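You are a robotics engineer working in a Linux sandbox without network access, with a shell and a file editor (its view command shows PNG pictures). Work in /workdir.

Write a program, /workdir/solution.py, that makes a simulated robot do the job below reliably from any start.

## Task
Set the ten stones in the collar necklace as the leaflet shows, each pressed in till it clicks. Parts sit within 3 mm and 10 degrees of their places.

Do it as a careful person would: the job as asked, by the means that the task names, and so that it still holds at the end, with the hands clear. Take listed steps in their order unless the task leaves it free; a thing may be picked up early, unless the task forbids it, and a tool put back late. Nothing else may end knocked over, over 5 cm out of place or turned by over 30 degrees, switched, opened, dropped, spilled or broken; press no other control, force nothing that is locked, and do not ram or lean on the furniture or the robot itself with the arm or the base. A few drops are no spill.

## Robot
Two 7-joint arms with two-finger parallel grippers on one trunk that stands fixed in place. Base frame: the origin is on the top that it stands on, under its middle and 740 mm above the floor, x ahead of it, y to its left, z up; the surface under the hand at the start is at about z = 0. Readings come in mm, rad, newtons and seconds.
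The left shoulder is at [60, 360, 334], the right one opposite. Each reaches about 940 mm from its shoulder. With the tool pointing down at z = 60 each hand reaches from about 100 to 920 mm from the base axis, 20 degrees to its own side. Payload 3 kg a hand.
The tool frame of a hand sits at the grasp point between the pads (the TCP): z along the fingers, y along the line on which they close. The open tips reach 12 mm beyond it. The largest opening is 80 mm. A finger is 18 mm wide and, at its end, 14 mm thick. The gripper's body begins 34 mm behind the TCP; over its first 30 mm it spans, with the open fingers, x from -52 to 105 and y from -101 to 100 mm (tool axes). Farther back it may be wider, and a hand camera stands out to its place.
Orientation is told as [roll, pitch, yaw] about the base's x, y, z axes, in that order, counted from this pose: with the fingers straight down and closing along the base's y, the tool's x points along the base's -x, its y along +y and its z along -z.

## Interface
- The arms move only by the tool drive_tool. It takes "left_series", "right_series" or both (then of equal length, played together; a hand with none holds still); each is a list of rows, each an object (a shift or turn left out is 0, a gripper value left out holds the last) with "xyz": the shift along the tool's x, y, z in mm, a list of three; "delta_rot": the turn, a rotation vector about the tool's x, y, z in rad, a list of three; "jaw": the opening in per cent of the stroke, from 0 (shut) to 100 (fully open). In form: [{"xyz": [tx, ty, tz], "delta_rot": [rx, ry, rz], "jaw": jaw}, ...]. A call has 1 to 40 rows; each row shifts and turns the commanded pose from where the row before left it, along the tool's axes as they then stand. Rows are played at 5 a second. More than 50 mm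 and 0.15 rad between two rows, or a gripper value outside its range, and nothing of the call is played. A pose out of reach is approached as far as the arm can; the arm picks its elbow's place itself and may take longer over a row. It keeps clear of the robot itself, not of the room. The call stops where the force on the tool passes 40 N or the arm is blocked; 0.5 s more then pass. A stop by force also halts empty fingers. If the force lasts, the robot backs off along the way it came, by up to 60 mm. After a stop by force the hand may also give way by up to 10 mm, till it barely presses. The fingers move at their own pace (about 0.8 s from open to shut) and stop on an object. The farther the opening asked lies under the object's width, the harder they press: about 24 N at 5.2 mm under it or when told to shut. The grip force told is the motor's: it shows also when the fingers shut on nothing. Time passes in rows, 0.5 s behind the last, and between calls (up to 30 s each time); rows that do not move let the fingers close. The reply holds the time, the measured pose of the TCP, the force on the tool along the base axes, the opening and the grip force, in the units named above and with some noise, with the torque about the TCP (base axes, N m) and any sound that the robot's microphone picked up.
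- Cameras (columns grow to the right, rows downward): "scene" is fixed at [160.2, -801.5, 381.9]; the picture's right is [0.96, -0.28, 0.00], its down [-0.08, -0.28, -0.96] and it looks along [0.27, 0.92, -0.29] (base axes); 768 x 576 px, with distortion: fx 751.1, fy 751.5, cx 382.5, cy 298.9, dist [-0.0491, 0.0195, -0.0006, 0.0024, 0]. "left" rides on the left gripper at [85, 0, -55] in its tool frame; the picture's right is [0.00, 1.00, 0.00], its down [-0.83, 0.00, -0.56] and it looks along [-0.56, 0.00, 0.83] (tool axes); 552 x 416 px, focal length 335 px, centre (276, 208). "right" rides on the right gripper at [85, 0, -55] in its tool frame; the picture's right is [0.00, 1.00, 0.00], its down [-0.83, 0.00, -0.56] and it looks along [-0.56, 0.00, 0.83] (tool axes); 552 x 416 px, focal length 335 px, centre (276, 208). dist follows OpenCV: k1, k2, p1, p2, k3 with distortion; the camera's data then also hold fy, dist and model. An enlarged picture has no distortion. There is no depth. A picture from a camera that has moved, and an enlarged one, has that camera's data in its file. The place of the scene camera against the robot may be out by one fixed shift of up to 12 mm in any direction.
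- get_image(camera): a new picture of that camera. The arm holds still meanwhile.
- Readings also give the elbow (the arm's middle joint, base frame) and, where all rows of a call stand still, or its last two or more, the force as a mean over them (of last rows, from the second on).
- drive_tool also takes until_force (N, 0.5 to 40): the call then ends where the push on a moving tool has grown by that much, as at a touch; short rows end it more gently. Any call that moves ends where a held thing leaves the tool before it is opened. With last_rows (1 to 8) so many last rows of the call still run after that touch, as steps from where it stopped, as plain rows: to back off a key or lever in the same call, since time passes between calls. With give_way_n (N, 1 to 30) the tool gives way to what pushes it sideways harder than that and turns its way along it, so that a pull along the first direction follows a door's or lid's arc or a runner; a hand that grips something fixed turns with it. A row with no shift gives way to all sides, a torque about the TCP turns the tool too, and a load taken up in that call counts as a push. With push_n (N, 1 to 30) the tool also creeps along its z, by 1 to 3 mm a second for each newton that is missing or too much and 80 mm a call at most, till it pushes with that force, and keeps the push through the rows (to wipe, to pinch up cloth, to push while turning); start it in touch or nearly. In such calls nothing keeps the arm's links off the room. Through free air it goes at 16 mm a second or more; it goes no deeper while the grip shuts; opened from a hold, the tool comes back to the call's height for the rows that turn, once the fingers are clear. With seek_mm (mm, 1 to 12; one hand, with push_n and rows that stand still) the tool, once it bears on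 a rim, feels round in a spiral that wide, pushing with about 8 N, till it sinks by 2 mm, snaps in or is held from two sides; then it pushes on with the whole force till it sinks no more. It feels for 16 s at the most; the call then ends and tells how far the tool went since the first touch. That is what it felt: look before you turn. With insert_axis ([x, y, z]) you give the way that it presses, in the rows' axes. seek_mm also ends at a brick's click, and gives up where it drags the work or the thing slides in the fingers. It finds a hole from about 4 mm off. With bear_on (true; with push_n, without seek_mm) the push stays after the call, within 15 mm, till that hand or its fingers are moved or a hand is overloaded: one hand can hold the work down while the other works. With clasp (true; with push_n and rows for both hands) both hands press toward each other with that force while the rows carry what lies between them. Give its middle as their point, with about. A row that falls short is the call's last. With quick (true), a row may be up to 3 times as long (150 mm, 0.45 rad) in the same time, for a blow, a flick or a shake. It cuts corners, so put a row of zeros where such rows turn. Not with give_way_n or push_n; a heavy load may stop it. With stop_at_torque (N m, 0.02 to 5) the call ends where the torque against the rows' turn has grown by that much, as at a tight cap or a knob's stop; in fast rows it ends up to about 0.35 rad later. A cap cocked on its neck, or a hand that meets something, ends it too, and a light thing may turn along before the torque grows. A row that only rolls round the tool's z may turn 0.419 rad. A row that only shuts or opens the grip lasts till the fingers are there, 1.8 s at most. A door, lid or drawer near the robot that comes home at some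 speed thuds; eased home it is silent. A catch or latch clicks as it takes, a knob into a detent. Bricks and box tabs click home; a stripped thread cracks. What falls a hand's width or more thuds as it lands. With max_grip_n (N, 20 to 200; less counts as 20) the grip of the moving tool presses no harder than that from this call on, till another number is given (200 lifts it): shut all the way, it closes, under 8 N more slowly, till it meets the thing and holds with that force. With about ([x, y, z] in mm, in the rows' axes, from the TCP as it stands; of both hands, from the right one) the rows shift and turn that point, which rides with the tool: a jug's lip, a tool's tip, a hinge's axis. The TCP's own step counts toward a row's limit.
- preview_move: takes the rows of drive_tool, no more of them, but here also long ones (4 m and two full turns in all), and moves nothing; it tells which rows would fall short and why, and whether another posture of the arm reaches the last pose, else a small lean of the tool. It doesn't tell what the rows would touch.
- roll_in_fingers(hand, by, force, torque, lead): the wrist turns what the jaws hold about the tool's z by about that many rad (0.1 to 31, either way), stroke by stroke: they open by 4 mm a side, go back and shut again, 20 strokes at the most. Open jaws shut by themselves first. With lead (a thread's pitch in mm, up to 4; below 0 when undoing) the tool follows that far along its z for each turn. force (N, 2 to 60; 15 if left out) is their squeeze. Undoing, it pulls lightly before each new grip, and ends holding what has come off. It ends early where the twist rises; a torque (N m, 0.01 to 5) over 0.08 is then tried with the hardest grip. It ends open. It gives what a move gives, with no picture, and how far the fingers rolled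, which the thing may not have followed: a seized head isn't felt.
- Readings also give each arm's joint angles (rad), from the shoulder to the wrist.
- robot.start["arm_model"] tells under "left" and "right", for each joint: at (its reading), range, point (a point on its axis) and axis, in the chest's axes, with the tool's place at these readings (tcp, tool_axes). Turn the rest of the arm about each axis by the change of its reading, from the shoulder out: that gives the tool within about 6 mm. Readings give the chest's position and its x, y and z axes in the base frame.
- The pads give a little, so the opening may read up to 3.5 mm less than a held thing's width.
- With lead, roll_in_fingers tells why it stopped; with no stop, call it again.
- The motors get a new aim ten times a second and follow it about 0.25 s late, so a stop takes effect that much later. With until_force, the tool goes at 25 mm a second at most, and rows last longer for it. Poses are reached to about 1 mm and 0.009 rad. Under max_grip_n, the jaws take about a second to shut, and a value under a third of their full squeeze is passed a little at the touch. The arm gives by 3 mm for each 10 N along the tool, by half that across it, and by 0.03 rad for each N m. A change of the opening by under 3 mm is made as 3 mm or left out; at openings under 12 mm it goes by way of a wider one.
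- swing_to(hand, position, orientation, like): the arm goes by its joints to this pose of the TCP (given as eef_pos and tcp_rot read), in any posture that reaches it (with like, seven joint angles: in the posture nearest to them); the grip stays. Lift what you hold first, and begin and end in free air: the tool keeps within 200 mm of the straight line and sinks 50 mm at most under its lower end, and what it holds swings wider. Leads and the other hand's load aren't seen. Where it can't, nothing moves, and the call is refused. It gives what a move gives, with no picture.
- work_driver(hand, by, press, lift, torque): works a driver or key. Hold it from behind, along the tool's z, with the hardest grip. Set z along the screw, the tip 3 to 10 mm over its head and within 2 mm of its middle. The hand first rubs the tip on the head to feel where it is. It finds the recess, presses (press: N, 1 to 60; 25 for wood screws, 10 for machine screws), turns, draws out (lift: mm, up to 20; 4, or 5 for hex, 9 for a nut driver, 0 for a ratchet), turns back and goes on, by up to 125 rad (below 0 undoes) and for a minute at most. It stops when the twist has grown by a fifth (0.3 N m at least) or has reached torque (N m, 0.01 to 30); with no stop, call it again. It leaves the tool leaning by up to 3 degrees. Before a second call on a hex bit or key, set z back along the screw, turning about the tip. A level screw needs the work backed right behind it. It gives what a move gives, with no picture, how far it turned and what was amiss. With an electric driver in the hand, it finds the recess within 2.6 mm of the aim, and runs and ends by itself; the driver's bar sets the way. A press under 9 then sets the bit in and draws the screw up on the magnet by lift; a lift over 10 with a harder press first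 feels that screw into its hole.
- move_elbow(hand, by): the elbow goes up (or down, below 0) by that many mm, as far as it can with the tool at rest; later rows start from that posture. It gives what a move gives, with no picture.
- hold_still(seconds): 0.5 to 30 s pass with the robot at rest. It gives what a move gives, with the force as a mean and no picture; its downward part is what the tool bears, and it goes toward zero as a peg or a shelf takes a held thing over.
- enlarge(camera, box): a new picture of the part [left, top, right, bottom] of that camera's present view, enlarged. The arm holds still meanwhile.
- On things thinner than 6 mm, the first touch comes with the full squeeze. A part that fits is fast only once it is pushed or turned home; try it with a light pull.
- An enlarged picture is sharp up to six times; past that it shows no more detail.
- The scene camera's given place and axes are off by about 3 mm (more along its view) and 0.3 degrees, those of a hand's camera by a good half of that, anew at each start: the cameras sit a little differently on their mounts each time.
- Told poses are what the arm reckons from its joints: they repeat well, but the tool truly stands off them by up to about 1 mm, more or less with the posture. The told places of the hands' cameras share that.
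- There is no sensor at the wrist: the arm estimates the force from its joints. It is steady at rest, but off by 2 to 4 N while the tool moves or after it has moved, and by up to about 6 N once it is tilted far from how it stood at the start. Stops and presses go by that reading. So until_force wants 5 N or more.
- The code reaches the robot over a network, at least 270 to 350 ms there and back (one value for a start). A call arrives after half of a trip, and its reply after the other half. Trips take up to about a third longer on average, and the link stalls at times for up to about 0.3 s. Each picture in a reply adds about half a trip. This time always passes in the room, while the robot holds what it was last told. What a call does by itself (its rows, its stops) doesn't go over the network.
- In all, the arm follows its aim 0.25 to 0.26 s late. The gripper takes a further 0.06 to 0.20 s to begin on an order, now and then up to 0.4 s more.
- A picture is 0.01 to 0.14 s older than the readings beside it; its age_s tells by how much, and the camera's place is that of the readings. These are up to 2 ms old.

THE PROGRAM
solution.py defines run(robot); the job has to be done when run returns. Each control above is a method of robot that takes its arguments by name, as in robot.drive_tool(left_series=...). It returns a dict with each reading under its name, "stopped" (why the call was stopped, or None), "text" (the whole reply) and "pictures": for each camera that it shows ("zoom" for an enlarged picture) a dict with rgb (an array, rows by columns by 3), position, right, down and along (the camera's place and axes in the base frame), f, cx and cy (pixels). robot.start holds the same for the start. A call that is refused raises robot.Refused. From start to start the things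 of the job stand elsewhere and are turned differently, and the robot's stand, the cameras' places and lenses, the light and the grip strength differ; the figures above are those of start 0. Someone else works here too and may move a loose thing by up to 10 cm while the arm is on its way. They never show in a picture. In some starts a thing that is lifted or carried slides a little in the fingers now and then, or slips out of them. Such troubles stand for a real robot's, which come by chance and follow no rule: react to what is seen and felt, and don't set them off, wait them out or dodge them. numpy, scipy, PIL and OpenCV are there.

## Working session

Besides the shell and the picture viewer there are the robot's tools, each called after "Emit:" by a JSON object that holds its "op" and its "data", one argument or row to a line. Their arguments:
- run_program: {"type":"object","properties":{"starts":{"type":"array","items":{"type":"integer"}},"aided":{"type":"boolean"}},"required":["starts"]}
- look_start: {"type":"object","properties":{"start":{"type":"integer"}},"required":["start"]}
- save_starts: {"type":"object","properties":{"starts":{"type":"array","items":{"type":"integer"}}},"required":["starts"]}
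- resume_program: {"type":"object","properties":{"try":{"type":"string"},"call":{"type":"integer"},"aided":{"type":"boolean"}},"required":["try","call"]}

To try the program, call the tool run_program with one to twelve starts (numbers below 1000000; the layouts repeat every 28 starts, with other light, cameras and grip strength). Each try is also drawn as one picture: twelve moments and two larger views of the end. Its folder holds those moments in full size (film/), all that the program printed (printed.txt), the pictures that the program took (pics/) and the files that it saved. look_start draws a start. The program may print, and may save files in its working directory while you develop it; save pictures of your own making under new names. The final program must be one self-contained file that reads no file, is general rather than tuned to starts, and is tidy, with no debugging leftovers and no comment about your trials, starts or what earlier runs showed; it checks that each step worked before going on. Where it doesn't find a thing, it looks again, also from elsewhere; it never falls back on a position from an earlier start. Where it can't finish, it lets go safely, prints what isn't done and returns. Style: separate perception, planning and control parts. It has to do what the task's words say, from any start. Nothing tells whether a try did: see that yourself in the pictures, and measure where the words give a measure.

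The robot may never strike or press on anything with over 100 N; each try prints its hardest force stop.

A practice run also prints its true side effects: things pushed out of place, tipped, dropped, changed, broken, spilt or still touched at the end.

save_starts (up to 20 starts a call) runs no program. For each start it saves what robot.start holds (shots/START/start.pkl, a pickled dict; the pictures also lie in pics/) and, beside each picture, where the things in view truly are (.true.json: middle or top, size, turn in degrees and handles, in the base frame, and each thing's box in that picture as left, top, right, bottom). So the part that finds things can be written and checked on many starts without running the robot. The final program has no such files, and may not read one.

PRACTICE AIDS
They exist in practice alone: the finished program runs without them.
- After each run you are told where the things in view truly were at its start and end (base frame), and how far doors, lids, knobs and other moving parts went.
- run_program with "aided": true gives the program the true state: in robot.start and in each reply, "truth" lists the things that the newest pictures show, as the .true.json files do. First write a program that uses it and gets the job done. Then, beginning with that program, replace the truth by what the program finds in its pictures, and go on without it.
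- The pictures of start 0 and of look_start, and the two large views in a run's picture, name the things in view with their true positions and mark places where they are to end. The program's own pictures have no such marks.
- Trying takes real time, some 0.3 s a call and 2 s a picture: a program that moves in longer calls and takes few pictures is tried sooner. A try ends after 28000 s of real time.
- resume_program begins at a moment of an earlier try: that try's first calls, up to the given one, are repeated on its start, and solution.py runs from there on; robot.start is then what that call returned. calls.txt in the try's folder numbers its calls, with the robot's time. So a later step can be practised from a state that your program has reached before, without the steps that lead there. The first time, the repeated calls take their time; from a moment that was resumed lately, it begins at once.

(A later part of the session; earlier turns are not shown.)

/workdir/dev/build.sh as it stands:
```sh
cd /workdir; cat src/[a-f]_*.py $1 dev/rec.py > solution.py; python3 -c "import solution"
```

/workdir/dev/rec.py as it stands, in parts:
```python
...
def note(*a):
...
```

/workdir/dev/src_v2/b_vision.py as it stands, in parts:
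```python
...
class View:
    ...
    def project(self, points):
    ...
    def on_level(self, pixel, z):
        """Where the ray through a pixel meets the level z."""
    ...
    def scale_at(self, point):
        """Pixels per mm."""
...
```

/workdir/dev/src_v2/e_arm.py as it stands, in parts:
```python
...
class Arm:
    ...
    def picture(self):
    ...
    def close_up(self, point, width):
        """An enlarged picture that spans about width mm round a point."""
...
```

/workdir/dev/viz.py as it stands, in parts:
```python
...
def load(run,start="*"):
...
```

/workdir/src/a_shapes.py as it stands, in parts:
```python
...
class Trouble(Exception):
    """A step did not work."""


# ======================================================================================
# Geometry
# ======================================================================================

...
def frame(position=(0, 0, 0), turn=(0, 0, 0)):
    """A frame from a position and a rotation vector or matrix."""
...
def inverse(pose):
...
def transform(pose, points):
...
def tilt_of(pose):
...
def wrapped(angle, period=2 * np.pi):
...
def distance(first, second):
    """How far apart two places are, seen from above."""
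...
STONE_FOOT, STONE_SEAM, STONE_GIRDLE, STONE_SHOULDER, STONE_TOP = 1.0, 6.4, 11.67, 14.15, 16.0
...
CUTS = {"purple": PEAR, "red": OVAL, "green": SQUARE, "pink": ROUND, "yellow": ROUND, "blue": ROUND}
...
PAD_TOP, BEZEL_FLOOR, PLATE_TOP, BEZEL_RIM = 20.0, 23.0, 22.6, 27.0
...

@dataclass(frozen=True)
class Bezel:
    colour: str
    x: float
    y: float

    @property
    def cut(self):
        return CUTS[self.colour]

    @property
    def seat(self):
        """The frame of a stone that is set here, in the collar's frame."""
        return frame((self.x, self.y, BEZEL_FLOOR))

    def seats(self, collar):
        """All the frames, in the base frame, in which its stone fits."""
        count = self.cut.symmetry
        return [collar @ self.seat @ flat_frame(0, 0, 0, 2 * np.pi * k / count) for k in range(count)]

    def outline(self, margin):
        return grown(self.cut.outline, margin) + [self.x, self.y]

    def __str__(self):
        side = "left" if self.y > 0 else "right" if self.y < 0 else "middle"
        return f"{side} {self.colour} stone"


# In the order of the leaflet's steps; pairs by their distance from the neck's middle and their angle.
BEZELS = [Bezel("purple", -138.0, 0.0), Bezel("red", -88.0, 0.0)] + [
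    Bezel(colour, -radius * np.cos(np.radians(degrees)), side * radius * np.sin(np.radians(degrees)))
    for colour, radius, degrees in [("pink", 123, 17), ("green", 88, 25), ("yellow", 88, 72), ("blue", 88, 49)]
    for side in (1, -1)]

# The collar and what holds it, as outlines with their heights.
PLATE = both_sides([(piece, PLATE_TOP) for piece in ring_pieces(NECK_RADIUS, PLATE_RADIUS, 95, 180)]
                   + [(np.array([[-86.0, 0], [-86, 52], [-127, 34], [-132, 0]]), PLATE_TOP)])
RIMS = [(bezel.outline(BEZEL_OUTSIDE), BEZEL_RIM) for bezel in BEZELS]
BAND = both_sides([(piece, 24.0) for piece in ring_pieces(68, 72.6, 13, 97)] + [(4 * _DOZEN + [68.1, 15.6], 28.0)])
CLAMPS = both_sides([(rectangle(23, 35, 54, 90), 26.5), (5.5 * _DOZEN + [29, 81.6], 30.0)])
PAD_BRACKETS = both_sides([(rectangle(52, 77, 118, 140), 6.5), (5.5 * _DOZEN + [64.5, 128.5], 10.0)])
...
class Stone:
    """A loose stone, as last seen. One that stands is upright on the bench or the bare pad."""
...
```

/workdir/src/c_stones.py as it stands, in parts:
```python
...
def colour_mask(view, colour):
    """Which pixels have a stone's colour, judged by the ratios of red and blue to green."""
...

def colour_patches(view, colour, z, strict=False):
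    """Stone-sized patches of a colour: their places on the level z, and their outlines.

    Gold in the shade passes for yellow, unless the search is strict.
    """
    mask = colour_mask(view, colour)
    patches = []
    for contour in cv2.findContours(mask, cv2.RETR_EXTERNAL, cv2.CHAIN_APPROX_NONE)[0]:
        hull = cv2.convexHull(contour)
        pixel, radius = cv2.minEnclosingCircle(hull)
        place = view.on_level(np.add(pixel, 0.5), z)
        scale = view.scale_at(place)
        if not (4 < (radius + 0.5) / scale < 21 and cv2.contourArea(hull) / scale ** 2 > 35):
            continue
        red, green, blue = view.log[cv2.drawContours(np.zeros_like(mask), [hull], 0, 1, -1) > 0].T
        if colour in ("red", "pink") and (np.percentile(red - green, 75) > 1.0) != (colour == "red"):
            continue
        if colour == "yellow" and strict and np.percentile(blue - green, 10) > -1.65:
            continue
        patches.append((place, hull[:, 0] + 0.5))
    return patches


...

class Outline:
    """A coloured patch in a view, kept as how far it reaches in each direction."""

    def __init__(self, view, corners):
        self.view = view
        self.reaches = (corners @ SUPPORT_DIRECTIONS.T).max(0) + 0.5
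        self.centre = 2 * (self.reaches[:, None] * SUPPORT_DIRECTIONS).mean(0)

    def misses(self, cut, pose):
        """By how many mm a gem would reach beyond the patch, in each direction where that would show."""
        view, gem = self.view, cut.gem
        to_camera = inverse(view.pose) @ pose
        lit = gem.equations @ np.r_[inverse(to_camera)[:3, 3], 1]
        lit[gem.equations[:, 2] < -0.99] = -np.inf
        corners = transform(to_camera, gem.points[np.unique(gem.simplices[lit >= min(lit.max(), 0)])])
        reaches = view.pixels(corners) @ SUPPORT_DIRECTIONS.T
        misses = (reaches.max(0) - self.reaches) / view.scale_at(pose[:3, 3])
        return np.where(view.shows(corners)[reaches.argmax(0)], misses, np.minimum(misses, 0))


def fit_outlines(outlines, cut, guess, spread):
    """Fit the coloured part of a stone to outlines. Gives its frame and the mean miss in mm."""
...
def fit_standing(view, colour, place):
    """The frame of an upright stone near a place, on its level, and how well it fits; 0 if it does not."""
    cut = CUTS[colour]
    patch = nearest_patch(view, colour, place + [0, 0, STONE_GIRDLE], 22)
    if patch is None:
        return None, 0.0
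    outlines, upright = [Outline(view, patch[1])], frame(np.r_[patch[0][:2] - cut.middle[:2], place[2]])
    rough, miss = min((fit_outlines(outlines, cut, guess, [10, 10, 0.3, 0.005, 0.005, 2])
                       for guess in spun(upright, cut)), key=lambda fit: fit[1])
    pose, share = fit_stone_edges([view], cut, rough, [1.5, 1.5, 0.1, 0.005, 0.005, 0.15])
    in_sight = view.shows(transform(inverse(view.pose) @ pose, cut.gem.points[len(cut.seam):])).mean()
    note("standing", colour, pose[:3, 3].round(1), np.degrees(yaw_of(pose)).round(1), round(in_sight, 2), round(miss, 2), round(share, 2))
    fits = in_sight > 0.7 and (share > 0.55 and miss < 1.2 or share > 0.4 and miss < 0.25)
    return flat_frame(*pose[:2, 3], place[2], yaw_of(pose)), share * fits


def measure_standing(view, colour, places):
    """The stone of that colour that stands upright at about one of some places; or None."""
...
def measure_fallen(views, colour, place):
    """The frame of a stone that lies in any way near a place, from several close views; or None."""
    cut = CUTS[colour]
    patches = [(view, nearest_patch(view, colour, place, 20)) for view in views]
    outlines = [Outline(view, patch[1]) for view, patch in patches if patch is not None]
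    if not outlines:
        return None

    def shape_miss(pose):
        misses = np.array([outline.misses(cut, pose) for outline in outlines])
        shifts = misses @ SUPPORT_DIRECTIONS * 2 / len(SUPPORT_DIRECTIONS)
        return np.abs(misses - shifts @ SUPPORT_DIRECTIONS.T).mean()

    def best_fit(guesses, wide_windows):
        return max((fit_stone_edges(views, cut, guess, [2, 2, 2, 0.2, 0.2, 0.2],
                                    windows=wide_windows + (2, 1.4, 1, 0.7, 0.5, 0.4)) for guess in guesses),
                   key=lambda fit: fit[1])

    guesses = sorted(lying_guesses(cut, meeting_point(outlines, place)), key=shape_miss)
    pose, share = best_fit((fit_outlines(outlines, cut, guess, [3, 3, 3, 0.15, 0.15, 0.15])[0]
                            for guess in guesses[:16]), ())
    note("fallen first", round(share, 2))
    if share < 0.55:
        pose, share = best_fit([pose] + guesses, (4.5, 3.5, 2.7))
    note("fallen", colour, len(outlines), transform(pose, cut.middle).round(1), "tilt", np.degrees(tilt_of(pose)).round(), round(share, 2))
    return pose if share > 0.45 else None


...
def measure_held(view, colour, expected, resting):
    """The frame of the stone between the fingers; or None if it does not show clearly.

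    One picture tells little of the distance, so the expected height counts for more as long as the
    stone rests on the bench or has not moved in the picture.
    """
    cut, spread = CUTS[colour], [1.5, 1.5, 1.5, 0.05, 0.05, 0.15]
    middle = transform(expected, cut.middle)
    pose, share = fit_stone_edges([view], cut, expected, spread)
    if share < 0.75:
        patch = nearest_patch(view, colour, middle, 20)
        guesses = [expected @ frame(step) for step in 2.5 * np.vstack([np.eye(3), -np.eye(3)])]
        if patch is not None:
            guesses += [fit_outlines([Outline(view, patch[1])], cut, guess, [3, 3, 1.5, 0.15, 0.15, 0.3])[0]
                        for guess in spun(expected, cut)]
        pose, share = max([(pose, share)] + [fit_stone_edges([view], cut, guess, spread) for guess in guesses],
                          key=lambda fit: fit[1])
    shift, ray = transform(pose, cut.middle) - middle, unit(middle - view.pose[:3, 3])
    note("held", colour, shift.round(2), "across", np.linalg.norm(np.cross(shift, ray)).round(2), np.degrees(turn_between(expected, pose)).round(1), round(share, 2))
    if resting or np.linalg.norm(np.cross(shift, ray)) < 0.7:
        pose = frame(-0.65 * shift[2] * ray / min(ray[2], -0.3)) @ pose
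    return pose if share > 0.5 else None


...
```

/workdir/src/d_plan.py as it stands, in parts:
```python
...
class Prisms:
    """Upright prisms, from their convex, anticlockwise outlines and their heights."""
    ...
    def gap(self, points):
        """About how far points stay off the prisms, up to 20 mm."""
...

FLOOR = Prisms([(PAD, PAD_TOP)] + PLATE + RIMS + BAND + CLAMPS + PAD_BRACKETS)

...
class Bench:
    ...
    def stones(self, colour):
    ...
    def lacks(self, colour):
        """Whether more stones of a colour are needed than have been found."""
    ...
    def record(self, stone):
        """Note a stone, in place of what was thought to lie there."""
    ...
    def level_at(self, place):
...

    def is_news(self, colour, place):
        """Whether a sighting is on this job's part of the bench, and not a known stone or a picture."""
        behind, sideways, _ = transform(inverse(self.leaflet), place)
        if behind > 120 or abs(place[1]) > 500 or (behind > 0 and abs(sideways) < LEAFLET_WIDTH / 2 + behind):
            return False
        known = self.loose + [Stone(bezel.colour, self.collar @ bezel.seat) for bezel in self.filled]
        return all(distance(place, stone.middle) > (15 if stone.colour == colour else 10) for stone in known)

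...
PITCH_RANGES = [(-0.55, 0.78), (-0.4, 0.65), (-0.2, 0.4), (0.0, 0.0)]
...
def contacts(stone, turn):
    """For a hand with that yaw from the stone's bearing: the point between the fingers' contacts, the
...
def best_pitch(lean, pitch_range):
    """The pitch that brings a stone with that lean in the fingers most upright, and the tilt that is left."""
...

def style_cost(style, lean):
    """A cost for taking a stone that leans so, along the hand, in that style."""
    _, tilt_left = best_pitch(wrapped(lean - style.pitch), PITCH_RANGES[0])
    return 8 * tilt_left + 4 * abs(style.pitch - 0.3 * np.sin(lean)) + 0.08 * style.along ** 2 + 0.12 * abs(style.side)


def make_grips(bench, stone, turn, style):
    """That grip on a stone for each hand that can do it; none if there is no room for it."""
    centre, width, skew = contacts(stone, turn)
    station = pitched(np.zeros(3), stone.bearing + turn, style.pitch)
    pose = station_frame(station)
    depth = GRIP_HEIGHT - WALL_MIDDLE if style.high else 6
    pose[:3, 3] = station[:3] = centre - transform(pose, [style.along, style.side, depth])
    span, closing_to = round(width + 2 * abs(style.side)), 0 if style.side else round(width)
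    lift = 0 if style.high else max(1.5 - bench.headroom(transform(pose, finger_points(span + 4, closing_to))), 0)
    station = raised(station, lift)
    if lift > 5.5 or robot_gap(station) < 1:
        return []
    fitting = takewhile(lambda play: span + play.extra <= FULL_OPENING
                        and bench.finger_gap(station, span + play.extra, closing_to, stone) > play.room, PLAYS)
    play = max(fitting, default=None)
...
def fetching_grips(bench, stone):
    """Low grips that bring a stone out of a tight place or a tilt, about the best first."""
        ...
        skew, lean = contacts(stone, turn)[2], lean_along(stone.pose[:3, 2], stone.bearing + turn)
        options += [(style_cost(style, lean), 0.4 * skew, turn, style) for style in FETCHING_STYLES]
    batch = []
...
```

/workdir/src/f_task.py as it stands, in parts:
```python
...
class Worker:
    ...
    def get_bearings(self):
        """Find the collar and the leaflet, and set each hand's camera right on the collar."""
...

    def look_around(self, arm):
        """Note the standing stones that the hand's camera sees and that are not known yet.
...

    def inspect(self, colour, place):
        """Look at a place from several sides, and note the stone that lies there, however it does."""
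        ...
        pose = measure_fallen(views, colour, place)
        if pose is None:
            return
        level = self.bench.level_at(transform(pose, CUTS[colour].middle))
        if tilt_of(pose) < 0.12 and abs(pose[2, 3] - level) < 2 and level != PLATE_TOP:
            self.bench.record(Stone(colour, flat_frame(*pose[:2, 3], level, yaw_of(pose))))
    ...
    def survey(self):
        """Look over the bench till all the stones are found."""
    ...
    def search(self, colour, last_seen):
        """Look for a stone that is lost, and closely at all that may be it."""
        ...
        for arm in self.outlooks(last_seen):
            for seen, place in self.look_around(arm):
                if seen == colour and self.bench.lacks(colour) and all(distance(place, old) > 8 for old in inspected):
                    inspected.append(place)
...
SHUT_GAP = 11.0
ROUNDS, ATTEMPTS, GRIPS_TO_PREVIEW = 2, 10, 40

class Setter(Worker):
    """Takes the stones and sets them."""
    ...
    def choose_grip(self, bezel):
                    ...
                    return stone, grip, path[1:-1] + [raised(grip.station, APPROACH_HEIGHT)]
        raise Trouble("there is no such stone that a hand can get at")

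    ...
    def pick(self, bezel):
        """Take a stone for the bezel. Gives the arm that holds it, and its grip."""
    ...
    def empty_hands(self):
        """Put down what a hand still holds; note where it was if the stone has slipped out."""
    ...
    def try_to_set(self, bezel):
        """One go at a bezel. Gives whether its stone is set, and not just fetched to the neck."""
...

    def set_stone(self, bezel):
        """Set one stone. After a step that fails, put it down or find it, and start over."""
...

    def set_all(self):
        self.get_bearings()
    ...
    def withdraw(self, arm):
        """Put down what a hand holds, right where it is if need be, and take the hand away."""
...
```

```bash
cd /workdir && sed -n '/DROP plate \[351/,/DROP plate \[319/p' runs/018_start13/printed.txt | grep -E 'grip|held|put down|gap' | cut -c1-210
```

```text
[121   212] grip left [270.89  31.15  39.98  -0.11   0.17  -2.56] 18.4 32 18.84 4 Style(pitch=-0.2, along=0, side=0, high=False)
[128   225] gap 16.9 width 18.4 force 45.1
[129   225] held purple [ 1.23 -1.04  0.52] across 1.54 [ 0.   0.5 -1.4] 0.91
[132   233] put down [378.46 -45.94  45.52   0.55  -0.55  -2.36] tilt 2.18
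[157   282] grip right [398.87 -33.26  36.28   0.12   0.38   2.84] 18.4 32 18.26 4 Style(pitch=-0.4, along=0, side=0, high=False)
[164   300] gap 17.4 width 18.4 force 45.3
[165   300] held purple [0.73 0.12 0.46] across 0.44 [-0.2  1.3  2. ] 0.88
[168   308] put down [381.02 -35.67  44.13  -0.55  -0.55   2.36] tilt 2.01
[189   355] grip right [400.35 -46.81  36.3    0.17   0.36   2.69] 18.4 32 18.14 4 Style(pitch=-0.4, along=0, side=0, high=False)
[196   372] gap 17.2 width 18.4 force 44.7
[197   372] held purple [0.03 0.62 0.52] across 0.8 [ 0.8 -0.8  1.9] 0.77
[200   381] put down [381.01 -35.87  45.15  -0.55  -0.55   2.36] tilt 1.97
[221   427] grip right [401.15 -46.46  36.17  -0.03   0.4    3.22] 18.4 32 18.37 4 Style(pitch=-0.4, along=0, side=0, high=False)
[229   446] gap 17.4 width 18.4 force 44.7
[230   446] held purple [ 1.73 -0.28  0.4 ] across 0.45 [ 1.3  0.2 -0.3] 0.84
[233   455] put down [379.69 -35.92  42.15  -0.55  -0.55   2.36] tilt 1.99
[246   480] grip right [391.16 -53.63  36.34   0.39  -0.1    1.32] 18.4 32 17.73 4 Style(pitch=-0.4, along=0, side=0, high=False)
[253   495] gap 17.4 width 18.4 force 45.4
[254   495] held purple [ 1.37 -1.4   0.39] across 1.66 [0.9 1.1 3.5] 0.83
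[257   504] put down [380.63 -36.37  43.13  -0.55  -0.55   2.36] tilt 2.0
[279   547] grip right [395.69 -44.15  36.3    0.13  -0.38   0.32] 18.4 32 18.11 4 Style(pitch=-0.4, along=0, side=0, high=False)
[286   561] gap 17.2 width 18.4 force 45.5
[287   561] held purple [-1.07 -1.43  0.84] across 1.05 [-1.6 -1.3  0.4] 0.99
[290   571] put down [426.9  -40.32  36.36   0.     0.78   0.  ] tilt 2.0
[312   612] grip right [407.8  -40.05  36.89  -0.01   0.55   3.16] 18.4 32 17.81 4 Style(pitch=-0.55, along=0, side=0, high=False)
[320   631] gap 17.2 width 18.4 force 45.2
[321   631] held purple [0.38 0.02 0.16] across 0.12 [ 0.2 -0.4  9.9] 0.96
[324   640] put down [377.85 -35.65  43.74  -0.55  -0.55   2.36] tilt 1.84
[340   672] grip right [388.75 -38.01  36.32   0.26   0.3    2.43] 26.5 41 9.54 4 Style(pitch=-0.4, along=0, side=0, high=False)
[346   686] gap 24.9 width 26.5 force 45.1
[347   686] held purple [-0.26  1.18  0.13] across 0.84 [-3.6  1.9  3.2] 0.76
[350   697] put down [424.61 -39.11  36.36   0.     0.78   0.  ] tilt 0.35
[360   714] grip left [425.1  -38.3   38.8    0.     0.    -2.66] 18.4 32 1.25 4 
[366   727] gap 16.9 width 18.4 force 44.7
[367   727] held purple [ 0.07 -0.62 -0.13] across 0.58 [0.7 0.7 1. ] 0.78
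[369   733] held purple [1.27 0.38 0.25] across 1.13 [-0.8 -0.7 -0.3] 0.98
[371   736] held purple [ 1.22 -0.63  0.65] across 1.36 [-0.1 -0.  -0.3] 0.88
[384   758] grip right [174.63 -59.18  18.8    0.     0.     2.23] 21.0 35 1.37 4 
[390   771] gap 18.9 width 21.0 force 45.3
[391   771] held red [ 0.92  2.01 -1.24] across 2.04 [-0.5  1.6 -0.1] 0.73
```

```bash
cd /workdir && python3 - <<'EOF'
def sub(a,b,new):
    global s
    i=s.index(a);j=s.index(b,i);s=s[:i]+new+s[j:]
def rep(a,b):
    global s
    assert s.count(a)==1,(s.count(a),a)
    s=s.replace(a,b)

p='src/a_shapes.py';s=open(p).read()
rep('''    """A step did not work."""
''','''    """A step did not work."""


class DeadEnd(Trouble):
    """No stone of the colour that is needed is known to lie where a hand can get at it."""
''')
open(p,'w').write(s)

p='src/c_stones.py';s=open(p).read()
sub('def colour_patches','class Outline','''@dataclass
class Patch:
    """A patch of colour in a view. One that is not sure is yellow, but may be gold in the shade."""
    place: np.ndarray
    corners: np.ndarray
    sure: bool


def colour_patches(view, colour, z):
    """The stone-sized patches of a colour, with their places on the level z."""
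    mask = colour_mask(view, colour)
    patches = []
    for contour in cv2.findContours(mask, cv2.RETR_EXTERNAL, cv2.CHAIN_APPROX_NONE)[0]:
        hull = cv2.convexHull(contour)
        pixel, radius = cv2.minEnclosingCircle(hull)
        place = view.on_level(np.add(pixel, 0.5), z)
        scale = view.scale_at(place)
        if not (4 < (radius + 0.5) / scale < 21 and cv2.contourArea(hull) / scale ** 2 > 35):
            continue
        red, green, blue = view.log[cv2.drawContours(np.zeros_like(mask), [hull], 0, 1, -1) > 0].T
        if colour in ("red", "pink") and (np.percentile(red - green, 75) > 1.0) != (colour == "red"):
            continue
        patches.append(Patch(place, hull[:, 0] + 0.5, colour != "yellow" or np.percentile(blue - green, 10) < -1.65))
    return patches


def nearest_patch(view, colour, place, within):
    patches = [patch for patch in colour_patches(view, colour, place[2]) if distance(patch.place, place) < within]
    return min(patches, key=lambda patch: distance(patch.place, place), default=None)


def sightings(view, colour, level_at):
    """The things in a view that look like a stone of that colour: whether the colour is sure, and the
    places where the thing may stand. Along one ray there can be one on the pad and one beyond its edge."""
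    for patch in colour_patches(view, colour, PAD_TOP + STONE_GIRDLE):
        high, low = patch.place, view.on_level(view.project(patch.place), STONE_GIRDLE)
        places = [np.r_[high[:2], level_at(high)]] if level_at(high) > 0 else []
        yield patch.sure, places + [np.r_[low[:2], 0]] if level_at(low) == 0 or not places else places


''')
rep('''[Outline(view, patch[1])], frame(np.r_[patch[0][:2] - cut''','''[Outline(view, patch.corners)], frame(np.r_[patch.place[:2] - cut''')
rep('''Outline(view, patch[1]) for view''','''Outline(view, patch.corners) for view''')
rep('''fit_outlines([Outline(view, patch[1])], cut''','''fit_outlines([Outline(view, patch.corners)], cut''')
open(p,'w').write(s)

p='src/d_plan.py';s=open(p).read()
rep('''FLOOR = Prisms(''','''GOLD = Prisms(PLATE + RIMS + BAND)
FLOOR = Prisms(''')
rep('''    def is_news(self''','''    def is_by_gold(self, place):
        return GOLD.gap(transform(inverse(self.collar), [[*place[:2], 0]])) < 6

    def is_news(self''')
sub('def style_cost','def make_grips','''def style_cost(style, lean, length):
    """A cost for taking a stone in that style, given how it leans and how long it is along the hand.

    A stone that is let go with too much tilt left falls back on its head; a long one sooner.
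    """
    _, tilt_left = best_pitch(wrapped(lean - style.pitch), PITCH_RANGES[0])
    falls_back_from = np.pi / 2 + np.arctan2(STONE_GIRDLE - STONE_TOP / 2, length / 2)
    return (8 * tilt_left + 30 * np.clip(tilt_left + 0.15 - falls_back_from, 0, 0.3)
            + 4 * abs(style.pitch - 0.3 * np.sin(lean)) + 0.08 * style.along ** 2 + 0.12 * abs(style.side))


''')
rep('''        options += [(style_cost(style, lean), 0.4''','''        length = contacts(stone, turn + np.pi / 2)[1]
        options += [(style_cost(style, lean, length), 0.4''')
open(p,'w').write(s)

p='src/f_task.py';s=open(p).read()
sub('    def look_around','    def inspect','''    def look_around(self, arm, gold_too=False):
        """Note the standing stones that the hand's camera sees and that are not known yet.

        Gives the colours and places of other new things that may be stones. Of a yellow stone that
        lies on its head little shows but gold, so gold away from the collar can be made to count.
        """
        bench, view, unclear = self.bench, arm.picture(), []
        for colour in CUTS:
            for sure, places in sightings(view, colour, bench.level_at):
                wanted = sure or gold_too and not bench.is_by_gold(places[0])
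                if not (wanted and all(bench.is_news(colour, place) for place in places)):
                    continue
                gems = [place + [0, 0, STONE_GIRDLE] for place in places]
                level = [place for place in places if sure and place[2] != PLATE_TOP]
                stone = measure_standing(arm.close_up(gems[0], 60), colour, level) if level else None
                if stone is None:
                    unclear += [(colour, gem) for gem in gems]
                else:
                    bench.record(stone)
        return unclear

''')
rep('''        if pose is None:
            return
        level = self.bench.level_at(transform(pose, CUTS[colour].middle))
''','''        if pose is None or not self.bench.is_news(colour, Stone(colour, pose).middle):
            return
        level = self.bench.level_at(Stone(colour, pose).middle)
''')
rep('''            for seen, place in self.look_around(arm):
''','''            for seen, place in self.look_around(arm, gold_too=True):
''')
rep('''        raise Trouble("there is no such stone that a hand can get at")''','''        raise DeadEnd("there is no such stone that a hand can get at")''')
sub('    def set_stone','    def set_all','''    def forget(self, colour):
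        """Drop what is known of a colour's loose stones, so that they are looked for anew."""
        for stone in self.bench.stones(colour):
            self.bench.loose.remove(stone)
            self.last_seen = stone.middle

    def set_stone(self, bezel):
        """Set one stone. After a step that fails, put it down or find it, and start over."""
        self.tried, dead_ends = [], 0
        for _ in range(ATTEMPTS):
            try:
                if self.try_to_set(bezel):
                    self.bench.filled.append(bezel)
                    self.last_seen = None
                    return
            except DeadEnd as trouble:
                print(f"{bezel}: {trouble}")
                dead_ends += 1
                if dead_ends == DEAD_ENDS:
                    return
                self.forget(bezel.colour)
            except Trouble as trouble:
                print(f"{bezel}: {trouble}")

''')
rep("ROUNDS, ATTEMPTS, GRIPS_TO_PREVIEW = 2, 10, 40","ROUNDS, ATTEMPTS, DEAD_ENDS, GRIPS_TO_PREVIEW = 2, 14, 2, 40")
open(p,'w').write(s)
EOF
sh dev/build.sh; cd dev; python3 o4.py; sed -n 1,200p x4.py | head -40
```

```text
blue 181 342 122 12 2.5
    right [192.48 358.68  16.43   0.24   0.5    2.69] Style(pitch=-0.55, along=0, side=20, high=False) 71 14.3 2.6 4.4
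    right [185.65 322.3   16.43  -0.04   0.55   3.22] Style(pitch=-0.55, along=0, side=-20, high=False) 71 14.6 1.9 3.9
    right [190.59 324.17  16.43  -0.18   0.52   3.48] Style(pitch=-0.55, along=0, side=-20, high=False) 70 14.8 1.5 3.5
    right [194.56 357.04  16.43   0.3    0.46   2.56] Style(pitch=-0.55, along=0, side=20, high=False) 71 15.0 3.4 4.4
blue 179 297 135 12 0.3
    right [180.95 295.71  16.06   0.22   0.33   2.56] Style(pitch=-0.4, along=0, side=0, high=False) 30 9.8 2.4 4.4
    right [181.08 294.65  16.43   0.41   0.36   2.29] Style(pitch=-0.55, along=0, side=0, high=False) 31 9.9 8.4 4.4
    right [181.61 295.27  16.43   0.3    0.46   2.56] Style(pitch=-0.55, along=0, side=0, high=False) 30 9.9 9.8 4.4
    right [181.97 296.    16.43   0.17   0.52   2.82] Style(pitch=-0.55, along=0, side=0, high=False) 31 10.1 9.6 4.4
green 181 342 122 12 2.2
    right [189.91 323.82  16.43  -0.16   0.53   3.44] Style(pitch=-0.55, along=0, side=-20, high=False) 72 14.1 3.5 4.4
    right [193.11 358.23  16.43   0.26   0.49   2.66] Style(pitch=-0.55, along=0, side=20, high=False) 75 14.8 2.8 4.4
    right [195.12 356.51  16.43   0.32   0.45   2.53] Style(pitch=-0.55, along=0, side=20, high=False) 76 15.7 2.5 4.4
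    right [190.88 359.67  16.43   0.19   0.52   2.79] Style(pitch=-0.55, along=0, side=20, high=False) 76 16.3 1.7 3.7
purple 181 342 122 12 1.5
    right [189.91 323.82  16.43  -0.16   0.53   3.44] Style(pitch=-0.55, along=0, side=-20, high=False) 73 14.3 3.5 4.4
    right [184.9  322.13  16.43  -0.02   0.55   3.18] Style(pitch=-0.55, along=0, side=-20, high=False) 72 15.1 1.4 3.4
    right [187.46 322.81  16.43  -0.09   0.54   3.31] Style(pitch=-0.55, along=0, side=-20, high=False) 73 15.7 2.7 4.4
    right [185.17 315.14  16.43  -0.02   0.55   3.18] Style(pitch=-0.55, along=0, side=-27, high=False) 78 16.4 3.5 4.4
red 181 342 122 6 2.4
    right [190.72 324.24  16.43  -0.19   0.52   3.49] Style(pitch=-0.55, along=0, side=-20, high=False) 77 16.1 1.2 3.2
    right [194.45 357.13  16.43   0.3    0.46   2.57] Style(pitch=-0.55, along=0, side=20, high=False) 78 16.4 3.4 4.4
    right [192.35 358.76  16.43   0.23   0.5    2.7 ] Style(pitch=-0.55, along=0, side=20, high=False) 78 18.6 2.5 4.4
    right [185.8  322.33  16.43  -0.05   0.55   3.23] Style(pitch=-0.55, along=0, side=-20, high=False) 80 19.1 1.9 3.9
red 175 335 118 0 2.4
blue 172 345 113 0 2.3

def run(robot):
    st=Setter(robot)
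    for arm in st.arms.values():
        arm.follow([at_level(arm.station, max(arm.station[2], HIGH_LEVEL)), parking(arm.hand)], opening=17)
    arm=st.arms['right']
    for yaw,ps in ((0,(0,-0.3,-0.55,-0.65,-0.75,-0.9)),(np.pi,(0,0.5,0.78,0.9,1.0,1.1,1.2,1.35))):
        arm.follow([pitched([540,-350,150],yaw,0)])
        for p in ps:
            try:
                arm.follow([pitched([540,-350,90],yaw,p)])
                s=pitched([540,-350,0],yaw,p)
                pose=station_frame(s)
                low=-min(transform(pose,HAND_BODY)[:,2].min(),transform(pose,finger_points(17,17))[:,2].min())
                arm.follow([at_level(s,low+6)],step=15,until_force=8)
                arm.play([STILL]*3);f0=arm.reading['right_ft_force'][2]
                z=low+6;out=[]
                while z>2:
                    z-=1.5
                    short=arm.push_to(z);f=arm.reading['right_ft_force'][2]-f0
                    out.append((round(arm.pose[2,3],1),round(f,1)))
                    if f>7: break
                print('pitch',p,'model',round(low,1),'tips',round(12*np.cos(p)+9*abs(np.sin(p)),1),out[-4:],arm.reading['right_wrist_torque'])
                arm.follow([pitched([540,-350,90],yaw,p)],step=15)
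            except Trouble as e:
                print(p,e);arm.follow([raised(arm.station,50)])
        arm.follow([pitched([540,-350,150],yaw,0)])
    arm.follow([parking('right')])
```

```bash
cd /workdir && python3 - <<'EOF'
import glob,re,json,numpy as np
for f in sorted(glob.glob('runs/01[3-7]*/printed.txt')):
    st=f.split('start')[1].split('/')[0]
    T=[]
    for j in glob.glob(f'shots/{st}/**/*.true.json',recursive=True):
        t=json.load(open(j));t=t['things'] if isinstance(t,dict) else t
        T+=[x['centre'][:2] for x in t if 'stone' in x['name'] and 'centre' in x]
    T=np.array(T);out=[]
    for l in open(f):
        m=re.search(r'grip (\w+) \[([^\]]+)\]',l)
        if m:
            p=np.array(m[2].split(),float)
            d=np.linalg.norm(T-p[:2],axis=1).min() if len(T) else -1
            ds=np.hypot(p[0]-60,abs(p[1])-360)
            if d>12 and p[2]<25: out.append((p[:2].round().tolist(),round(d),round(ds)))
    print(f[5:17],len(T),out)
EOF
```

```text
013_start14/ 30 []
013_start18/ 30 []
013_start24/ 30 []
013_start4/p 30 []
013_start5/p 30 []
013_start9/p 30 []
014_start18/ 30 []
015_start18/ 30 []
015_start24/ 30 [([188.0, 238.0], 83, 177)]
016_start1/p 30 [([424.0, 267.0], 30, 376)]
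016_start14/ 30 []
016_start15/ 30 []
016_start18/ 30 [([270.0, -268.0], 68, 229), ([195.0, 357.0], 20, 135), ([186.0, 323.0], 19, 131)]
016_start5/p 30 []
016_start9/p 30 [([436.0, -241.0], 66, 395)]
017_start0/p 30 []
017_start10/ 30 []
017_start11/ 30 []
017_start12/ 30 []
017_start2/p 24 [([129.0, -140.0], 175, 231), ([159.0, 204.0], 123, 185)]
017_start6/p 30 [([269.0, 122.0], 56, 316)]
017_start7/p 27 [([350.0, 405.0], 165, 293)]
017_start8/p 30 []
```

```bash
cd /workdir && cat > dev/x5.py <<'EOF'

# ---- experiment: turn stones on their heads, then find, right and set them
_lean=lean_along
_pg=plan_grips
def run(robot):
    global lean_along,plan_grips
    st=Setter(robot)
    st.get_bearings();st.survey()
    for k in (6,0,1,4,8):
        bezel=BEZELS[k]
        lean_along=lambda axis,yaw: wrapped(_lean(axis,yaw)+np.pi)
        plan_grips=lambda bench,stone,bezel: fetching_grips(bench,stone)
        try:
            for _ in range(4):
                st.tried=[]
                if st.bench.lacks(bezel.colour): st.search(bezel.colour,st.last_seen)
                if any(tilt_of(s.pose)>2.9 for s in st.bench.stones(bezel.colour)): break
                st.pick(bezel);st.empty_hands()
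        except Trouble as e: print('exp',e)
        lean_along,plan_grips=_lean,_pg
        note('----- TURNED',bezel,[round(tilt_of(s.pose),2) for s in st.bench.stones(bezel.colour)])
        st.set_stone(bezel)
    print([str(b) for b in st.bench.filled])
    for arm in st.arms.values(): st.withdraw(arm)
EOF
sh dev/build.sh dev/x5.py
```

```text
(no output)
```

Emit:
{"op": "run_program", "data": {
  "starts": [13,16],
  "aided": true
}}

```text
start 13: the program ran to its end; ended at 1240 s after 843 calls; force stops 0; side effects: none; picture: runs/020_start13/film.png
truly, at the start (base frame, mm): oval stone middle [173.0, -61.0, 8.0], turned -142.0 degrees; pear stone middle [142.0, 56.0, 8.0], turned 65.0 degrees; square stone middle [228.0, 116.0, 8.0], turned -154.0 degrees; round stone middle [377.0, -338.0, 8.0], turned 103.0 degrees; round stone middle [400.0, 284.0, 8.0], turned -31.0 degrees; round stone middle [350.0, -271.0, 8.0], turned 103.0 degrees; square stone middle [540.0, -320.0, 8.0], turned -122.0 degrees; round stone middle [410.0, 134.0, 8.0], turned 136.0 degrees; round stone middle [203.0, -238.0, 8.0], turned -14.0 degrees; round stone middle [517.0, 66.0, 8.0], turned -115.0 degrees; leaflet middle [667.0, 39.0, 133.0], turned -90.0 degrees; sealed paste carton middle [690.0, 360.0, 45.0], turned -86.0 degrees
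truly, at the end (base frame, mm): oval stone middle [307.0, -40.0, 31.0], turned 90.0 degrees; pear stone middle [261.0, -40.0, 31.0], turned -90.0 degrees; square stone middle [315.0, -3.0, 31.0], turned 180.0 degrees; round stone middle [377.0, -338.0, 8.0], turned 103.0 degrees; round stone middle [368.0, 44.0, 31.0], turned -30.0 degrees; round stone middle [350.0, -271.0, 8.0], turned 103.0 degrees; square stone middle [540.0, -320.0, 8.0], turned -122.0 degrees; round stone middle [337.0, 26.0, 31.0], turned -29.0 degrees; round stone middle [203.0, -238.0, 8.0], turned -14.0 degrees; round stone middle [517.0, 66.0, 8.0], turned -115.0 degrees; sealed paste carton middle [690.0, 360.0, 45.0], turned -86.0 degrees
####################################################################################################################################################################################################################################################################################################################################################################################################################################################################################################################################################################################################################################################################################################################################################################################################################################################################################################################################################################################################################################################################################################################################################################################################################################################################################################################################################################################################################################################################################################################################################################################################################################################################################################################################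############################################################################################################################################################################################################################################################################################################################################################################################################################################################################################################################################################################################################################################################################################################################################################################################################################################## real 1169 cpu 38

start 16: the program ran to its end; ended at 1290 s after 1056 calls; force stops 25, the hardest at 40 N; side effects: none; picture: runs/020_start16/film.png
truly, at the start (base frame, mm): oval stone middle [409.0, -249.0, 8.0], turned 151.0 degrees; pear stone middle [514.0, 68.0, 8.0], turned 119.0 degrees; square stone middle [169.0, 88.0, 8.0], turned 126.0 degrees; round stone middle [394.0, -146.0, 8.0], turned 122.0 degrees; round stone middle [225.0, 236.0, 8.0], turned -176.0 degrees; round stone middle [515.0, -177.0, 8.0], turned 104.0 degrees; square stone middle [195.0, -60.0, 8.0], turned -99.0 degrees; round stone middle [237.0, 338.0, 8.0], turned 19.0 degrees; round stone middle [342.0, -134.0, 8.0], turned -27.0 degrees; round stone middle [198.0, 173.0, 8.0], turned 64.0 degrees; leaflet middle [651.0, 136.0, 133.0], turned -88.0 degrees; sealed paste carton middle [690.0, 460.0, 45.0], turned -86.0 degrees
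truly, at the end (base frame, mm): oval stone middle [387.0, 56.0, 28.0], turned -149.0 degrees; pear stone middle [261.0, 60.0, 31.0], turned -90.0 degrees; square stone middle [382.0, 60.0, 46.0], turned 157.0 degrees; round stone middle [394.0, -146.0, 8.0], turned 122.0 degrees; round stone middle [368.0, 144.0, 31.0], turned -180.0 degrees; round stone middle [515.0, -177.0, 8.0], turned 104.0 degrees; round stone middle [236.0, 338.0, 8.0], turned 21.0 degrees; round stone middle [198.0, 173.0, 8.0], turned 64.0 degrees; leaflet middle [651.0, 136.0, 133.0], turned -88.0 degrees
###############################################################################################################################################################################################################################################################################################################################################################################################################################################################################################################################################################################################################################################################################################################################################################################################################################################################################################################################################################################################################################################################################################################################################################################################################################################################################################################################################################################################################################################################################################################################################################################################################################################################################################################################################################################################################################################################################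################################################################################################################################################################################################################################################################################################################################################################################################################################################################################################################################################################################################################################################################################################### real 1346 cpu 52
```

```bash
cd /workdir && for s in 13 16; do echo == $s; grep -E 'TURNED|fallen [a-z]+ [0-9]|stone:|put down|^exp|Trace|>> .*stopped' runs/020_start$s/printed.txt | cut -c1-150 | uniq | head -80; done
```

```text
== 13
exp the stone is no longer where it was
[ 92   124] ----- TURNED left yellow stone [np.float64(0.0)]
[135   208] put down [425.27 -44.93  36.36   0.3    0.72  -0.39] tilt 1.35
[154   244] fallen first 0.79
[154   244] fallen purple 3 [420.6 -45.7  27.7] tilt 90.0 0.79
[168   275] put down [425.24 -43.93  36.36   0.3    0.72  -0.39] tilt 2.75
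[192   317] fallen first 0.66
[192   317] fallen purple 3 [421.7 -42.7  27.2] tilt 180.0 0.66
[192   317] ----- TURNED middle purple stone [np.float64(3.14)]
[203   344] put down [426.18 -35.85  36.36  -0.3    0.72   0.39] tilt 1.79
[216   367] fallen first 0.87
[216   367] fallen purple 3 [420.7 -36.7  27.8] tilt 90.0 0.87
[228   392] put down [426.79 -39.95  36.36   0.     0.78  -0.  ] tilt 0.39
[272   471]    >> stopped in row 10 (left hand): the held thing left the tool; the commanded pose is now the measured one thud
exp the left hand stopped in row 10 (left hand): the held thing left the tool; the commanded pose is now the measured one
[272   471] ----- TURNED middle red stone []
[281   493]    >> stopped in row 10 (left hand): the arm was blocked (forearm on something outside); the commanded pose is now the measured one 
middle red stone: the left hand stopped in row 10 (left hand): the arm was blocked (forearm on something outside); the commanded pose is now the measu
[297   522]    >> stopped in row 5 (right hand): the held thing left the tool; the commanded pose is now the measured one 
middle red stone: the right hand stopped in row 5 (right hand): the held thing left the tool; the commanded pose is now the measured one
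[320   567]    >> stopped in row 4 (right hand): the held thing left the tool; the commanded pose is now the measured one 
middle red stone: the right hand stopped in row 4 (right hand): the held thing left the tool; the commanded pose is now the measured one
[362   642] put down [426.23 -43.19  36.36   0.3    0.72  -0.39] tilt 1.38
[382   679] fallen first 0.72
[382   679] fallen green 3 [421.2 -41.1  29.4] tilt 92.0 0.72
[395   710] put down [423.25 -41.04  36.36   0.     0.78   0.  ] tilt 2.76
[419   757] fallen first 0.71
[419   757] fallen green 3 [421.1 -40.9  27.5] tilt 180.0 0.71
[419   757] ----- TURNED left green stone [np.float64(0.0), np.float64(3.14)]
[435   790] put down [425.17 -37.86  36.36  -0.3    0.72   0.39] tilt 1.88
[451   816] fallen first 0.52
[451   816] fallen green 3 [423.2 -38.4  29.2] tilt 91.0 0.52
[463   846] put down [424.09 -37.7   36.36  -0.3    0.72   0.39] tilt 0.4
[507   918] put down [424.09 -44.31  36.42   0.3    0.72  -0.39] tilt 1.33
[527   955] fallen first 0.79
[527   955] fallen blue 3 [420.3 -42.5  28.8] tilt 91.0 0.79
[537   975] put down [421.21 -42.34  36.36   0.3    0.72  -0.39] tilt 2.56
[555  1005] fallen first 0.8
[555  1005] fallen blue 3 [425.2 -34.3  28.8] tilt 137.0 0.8
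[567  1030] put down [382.52 -39.8   36.26   0.18  -0.43   0.39] tilt 3.13
[615  1124] fallen first 0.61
[615  1124] fallen blue 3 [384.5 -38.9  27.3] tilt 180.0 0.61
[615  1124] ----- TURNED left blue stone [np.float64(0.0), np.float64(3.14)]
[627  1148] put down [424.63 -35.75  36.36  -0.3    0.72   0.39] tilt 1.87
[640  1170] fallen first 0.62
[640  1170] fallen blue 3 [421.6 -38.1  28.8] tilt 90.0 0.62
[650  1192] put down [426.08 -39.59  36.36   0.     0.78  -0.  ] tilt 0.39
== 16
exp the stone is no longer where it was
[ 86   106] ----- TURNED left yellow stone [np.float64(0.0)]
left yellow stone: the stone is no longer where it was
[181   246] put down [381.53  59.22  33.59  -0.01   0.01   0.79] tilt 0.0
[219   311] put down [379.06  20.2   36.99   0.72  -0.3   -1.96] tilt 0.98
[236   345] put down [381.    53.26  36.5    0.65   0.    -1.57] tilt 1.2
[252   370] fallen first 0.85
[252   370] fallen purple 3 [372.   57.6  27.5] tilt 90.0 0.85
[263   390] put down [385.69  57.51  36.5    0.46   0.46  -0.79] tilt 2.4
[278   412] fallen first 0.75
[278   412] fallen purple 3 [381.   61.   27.8] tilt 135.0 0.75
[288   432] put down [418.59  59.84  36.42   0.29   0.69  -0.39] tilt 3.03
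[291   437] ----- TURNED middle purple stone []
[301   452] fallen first 0.3
[301   452] fallen purple 3 [414.7  60.1  26.9] tilt 180.0 0.84
middle purple stone: the stone is no longer where it was
[317   501] fallen first 0.7
[317   501] fallen purple 3 [356.2  78.   27.7] tilt 90.0 0.7
[327   522] put down [379.75  52.76  42.97   0.78   0.    -1.57] tilt 0.66
[367   590] put down [381.73  67.89  36.5   -0.65   0.     1.57] tilt 1.21
[388   625] fallen first 0.86
[388   625] fallen red 3 [383.5  62.2  30.2] tilt 90.0 0.86
[401   654] put down [383.8   60.94  37.45  -0.46   0.46   0.79] tilt 2.59
exp there is no such stone that a hand can get at
[461   768] ----- TURNED middle red stone []
middle red stone: there is no such stone that a hand can get at
[581  1000] put down [357.68  59.1   38.7    0.3    0.72  -0.39] tilt 1.34
[597  1029] fallen first 0.67
[597  1029] fallen green 3 [353.6  61.1  30.5] tilt 90.0 0.67
[607  1048]    >> stopped in row 11 (left hand): the force on the tool passed its limit at 40 N (the readings are from after the stop); the commanded 
exp the left hand stopped in row 11 (left hand): the force on the tool passed its limit at 40 N (the readings are from after the stop); the commanded 
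[607  1048] ----- TURNED left green stone [np.float64(0.0)]
left green stone: the left hand did not get to its place
[613  1061]    >> stopped in row 3 (left hand): the force on the tool passed its limit at 40 N (the readings are from after the stop); the commanded p
left green stone: the left hand stopped in row 3 (left hand): the force on the tool passed its limit at 40 N (the readings are from after the stop); t
[615  1065]    >> stopped in row 3 (left hand): the force on the tool passed its limit at 40 N (the readings are from after the stop); the commanded p
left green stone: the left hand stopped in row 3 (left hand): the force on the tool passed its limit at 40 N (the readings are from after the stop); t
[617  1069]    >> stopped in row 3 (left hand): the force on the tool passed its limit at 40 N (the readings are from after the stop); the commanded p
left green stone: the left hand stopped in row 3 (left hand): the force on the tool passed its limit at 40 N (the readings are from after the stop); t
left green stone: the left hand did not get to its place
[635  1099]    >> stopped in row 3 (left hand): the force on the tool passed its limit at 40 N (the readings are from after the stop); the commanded p
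left green stone: the left hand stopped in row 3 (left hand): the force on the tool passed its limit at 40 N (the readings are from after the stop); t
[637  1103]    >> stopped in row 3 (left hand): the force on the tool passed its limit at 40 N (the readings are from after the stop); the commanded p
left green stone: the left hand stopped in row 3 (left hand): the force on the tool passed its limit at 40 N (the readings are from after the stop); t
[639  1107]    >> stopped in row 3 (left hand): the force on the tool passed its limit at 40 N (the readings are from after the stop); the commanded p
left green stone: the left hand stopped in row 3 (left hand): the force on the tool passed its limit at 40 N (the readings are from after the stop); t
[641  1110]    >> stopped in row 3 (left hand): the force on the tool passed its limit at 40 N (the readings are from after the stop); the commanded p
left green stone: the left hand stopped in row 3 (left hand): the force on the tool passed its limit at 40 N (the readings are from after the stop); t
[643  1114]    >> stopped in row 3 (left hand): the force on the tool passed its limit at 40 N (the readings are from after the stop); the commanded p
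left green stone: the left hand stopped in row 3 (left hand): the force on the tool passed its limit at 40 N (the readings are from after the stop); t
[645  1118]    >> stopped in row 3 (left hand): the force on the tool passed its limit at 40 N (the readings are from after the stop); the commanded p
left green stone: the left hand stopped in row 3 (left hand): the force on the tool passed its limit at 40 N (the readings are from after the stop); t
exp the left hand did not get to its place
[666  1161] ----- TURNED left blue stone [np.float64(0.0)]
[668  1170]    >> stopped in row 17 (left hand): the force on the tool passed its limit at 40 N (the readings are from after the stop); the commanded 
left blue stone: the left hand stopped in row 17 (left hand): the force on the tool passed its limit at 40 N (the readings are from after the stop); t
[670  1175]    >> stopped in row 3 (left hand): the force on the tool passed its limit at 40 N (the readings are from after the stop); the commanded p
left blue stone: the left hand stopped in row 3 (left hand): the force on the tool passed its limit at 40 N (the readings are from after the stop); th
[672  1180]    >> stopped in row 3 (left hand): the force on the tool passed its limit at 40 N (the readings are from after the stop); the commanded p
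left blue stone: the left hand stopped in row 3 (left hand): the force on the tool passed its limit at 40 N (the readings are from after the stop); th
[674  1186]    >> stopped in row 3 (left hand): the force on the tool passed its limit at 40 N (the readings are from after the stop); the commanded p
left blue stone: the left hand stopped in row 3 (left hand): the force on the tool passed its limit at 40 N (the readings are from after the stop); th
[676  1191]    >> stopped in row 3 (left hand): the force on the tool passed its limit at 40 N (the readings are from after the stop); the commanded p
left blue stone: the left hand stopped in row 3 (left hand): the force on the tool passed its limit at 40 N (the readings are from after the stop); th
[678  1196]    >> stopped in row 3 (left hand): the force on the tool passed its limit at 40 N (the readings are from after the stop); the commanded p
left blue stone: the left hand stopped in row 3 (left hand): the force on the tool passed its limit at 40 N (the readings are from after the stop); th
[680  1201]    >> stopped in row 3 (left hand): the force on the tool passed its limit at 40 N (the readings are from after the stop); the commanded p
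left blue stone: the left hand stopped in row 3 (left hand): the force on the tool passed its limit at 40 N (the readings are from after the stop); th
[682  1207]    >> stopped in row 3 (left hand): the force on the tool passed its limit at 40 N (the readings are from after the stop); the commanded p
left blue stone: the left hand stopped in row 3 (left hand): the force on the tool passed its limit at 40 N (the readings are from after the stop); th
[684  1212]    >> stopped in row 3 (left hand): the force on the tool passed its limit at 40 N (the readings are from after the stop); the commanded p
left blue stone: the left hand stopped in row 3 (left hand): the force on the tool passed its limit at 40 N (the readings are from after the stop); th
[686  1217]    >> stopped in row 3 (left hand): the force on the tool passed its limit at 40 N (the readings are from after the stop); the commanded p
left blue stone: the left hand stopped in row 3 (left hand): the force on the tool passed its limit at 40 N (the readings are from after the stop); th
[688  1222]    >> stopped in row 3 (left hand): the force on the tool passed its limit at 40 N (the readings are from after the stop); the commanded p
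left blue stone: the left hand stopped in row 3 (left hand): the force on the tool passed its limit at 40 N (the readings are from after the stop); th
[690  1228]    >> stopped in row 3 (left hand): the force on the tool passed its limit at 40 N (the readings are from after the stop); the commanded p
left blue stone: the left hand stopped in row 3 (left hand): the force on the tool passed its limit at 40 N (the readings are from after the stop); th
[692  1233]    >> stopped in row 3 (left hand): the force on the tool passed its limit at 40 N (the readings are from after the stop); the commanded p
left blue stone: the left hand stopped in row 3 (left hand): the force on the tool passed its limit at 40 N (the readings are from after the stop); th
```

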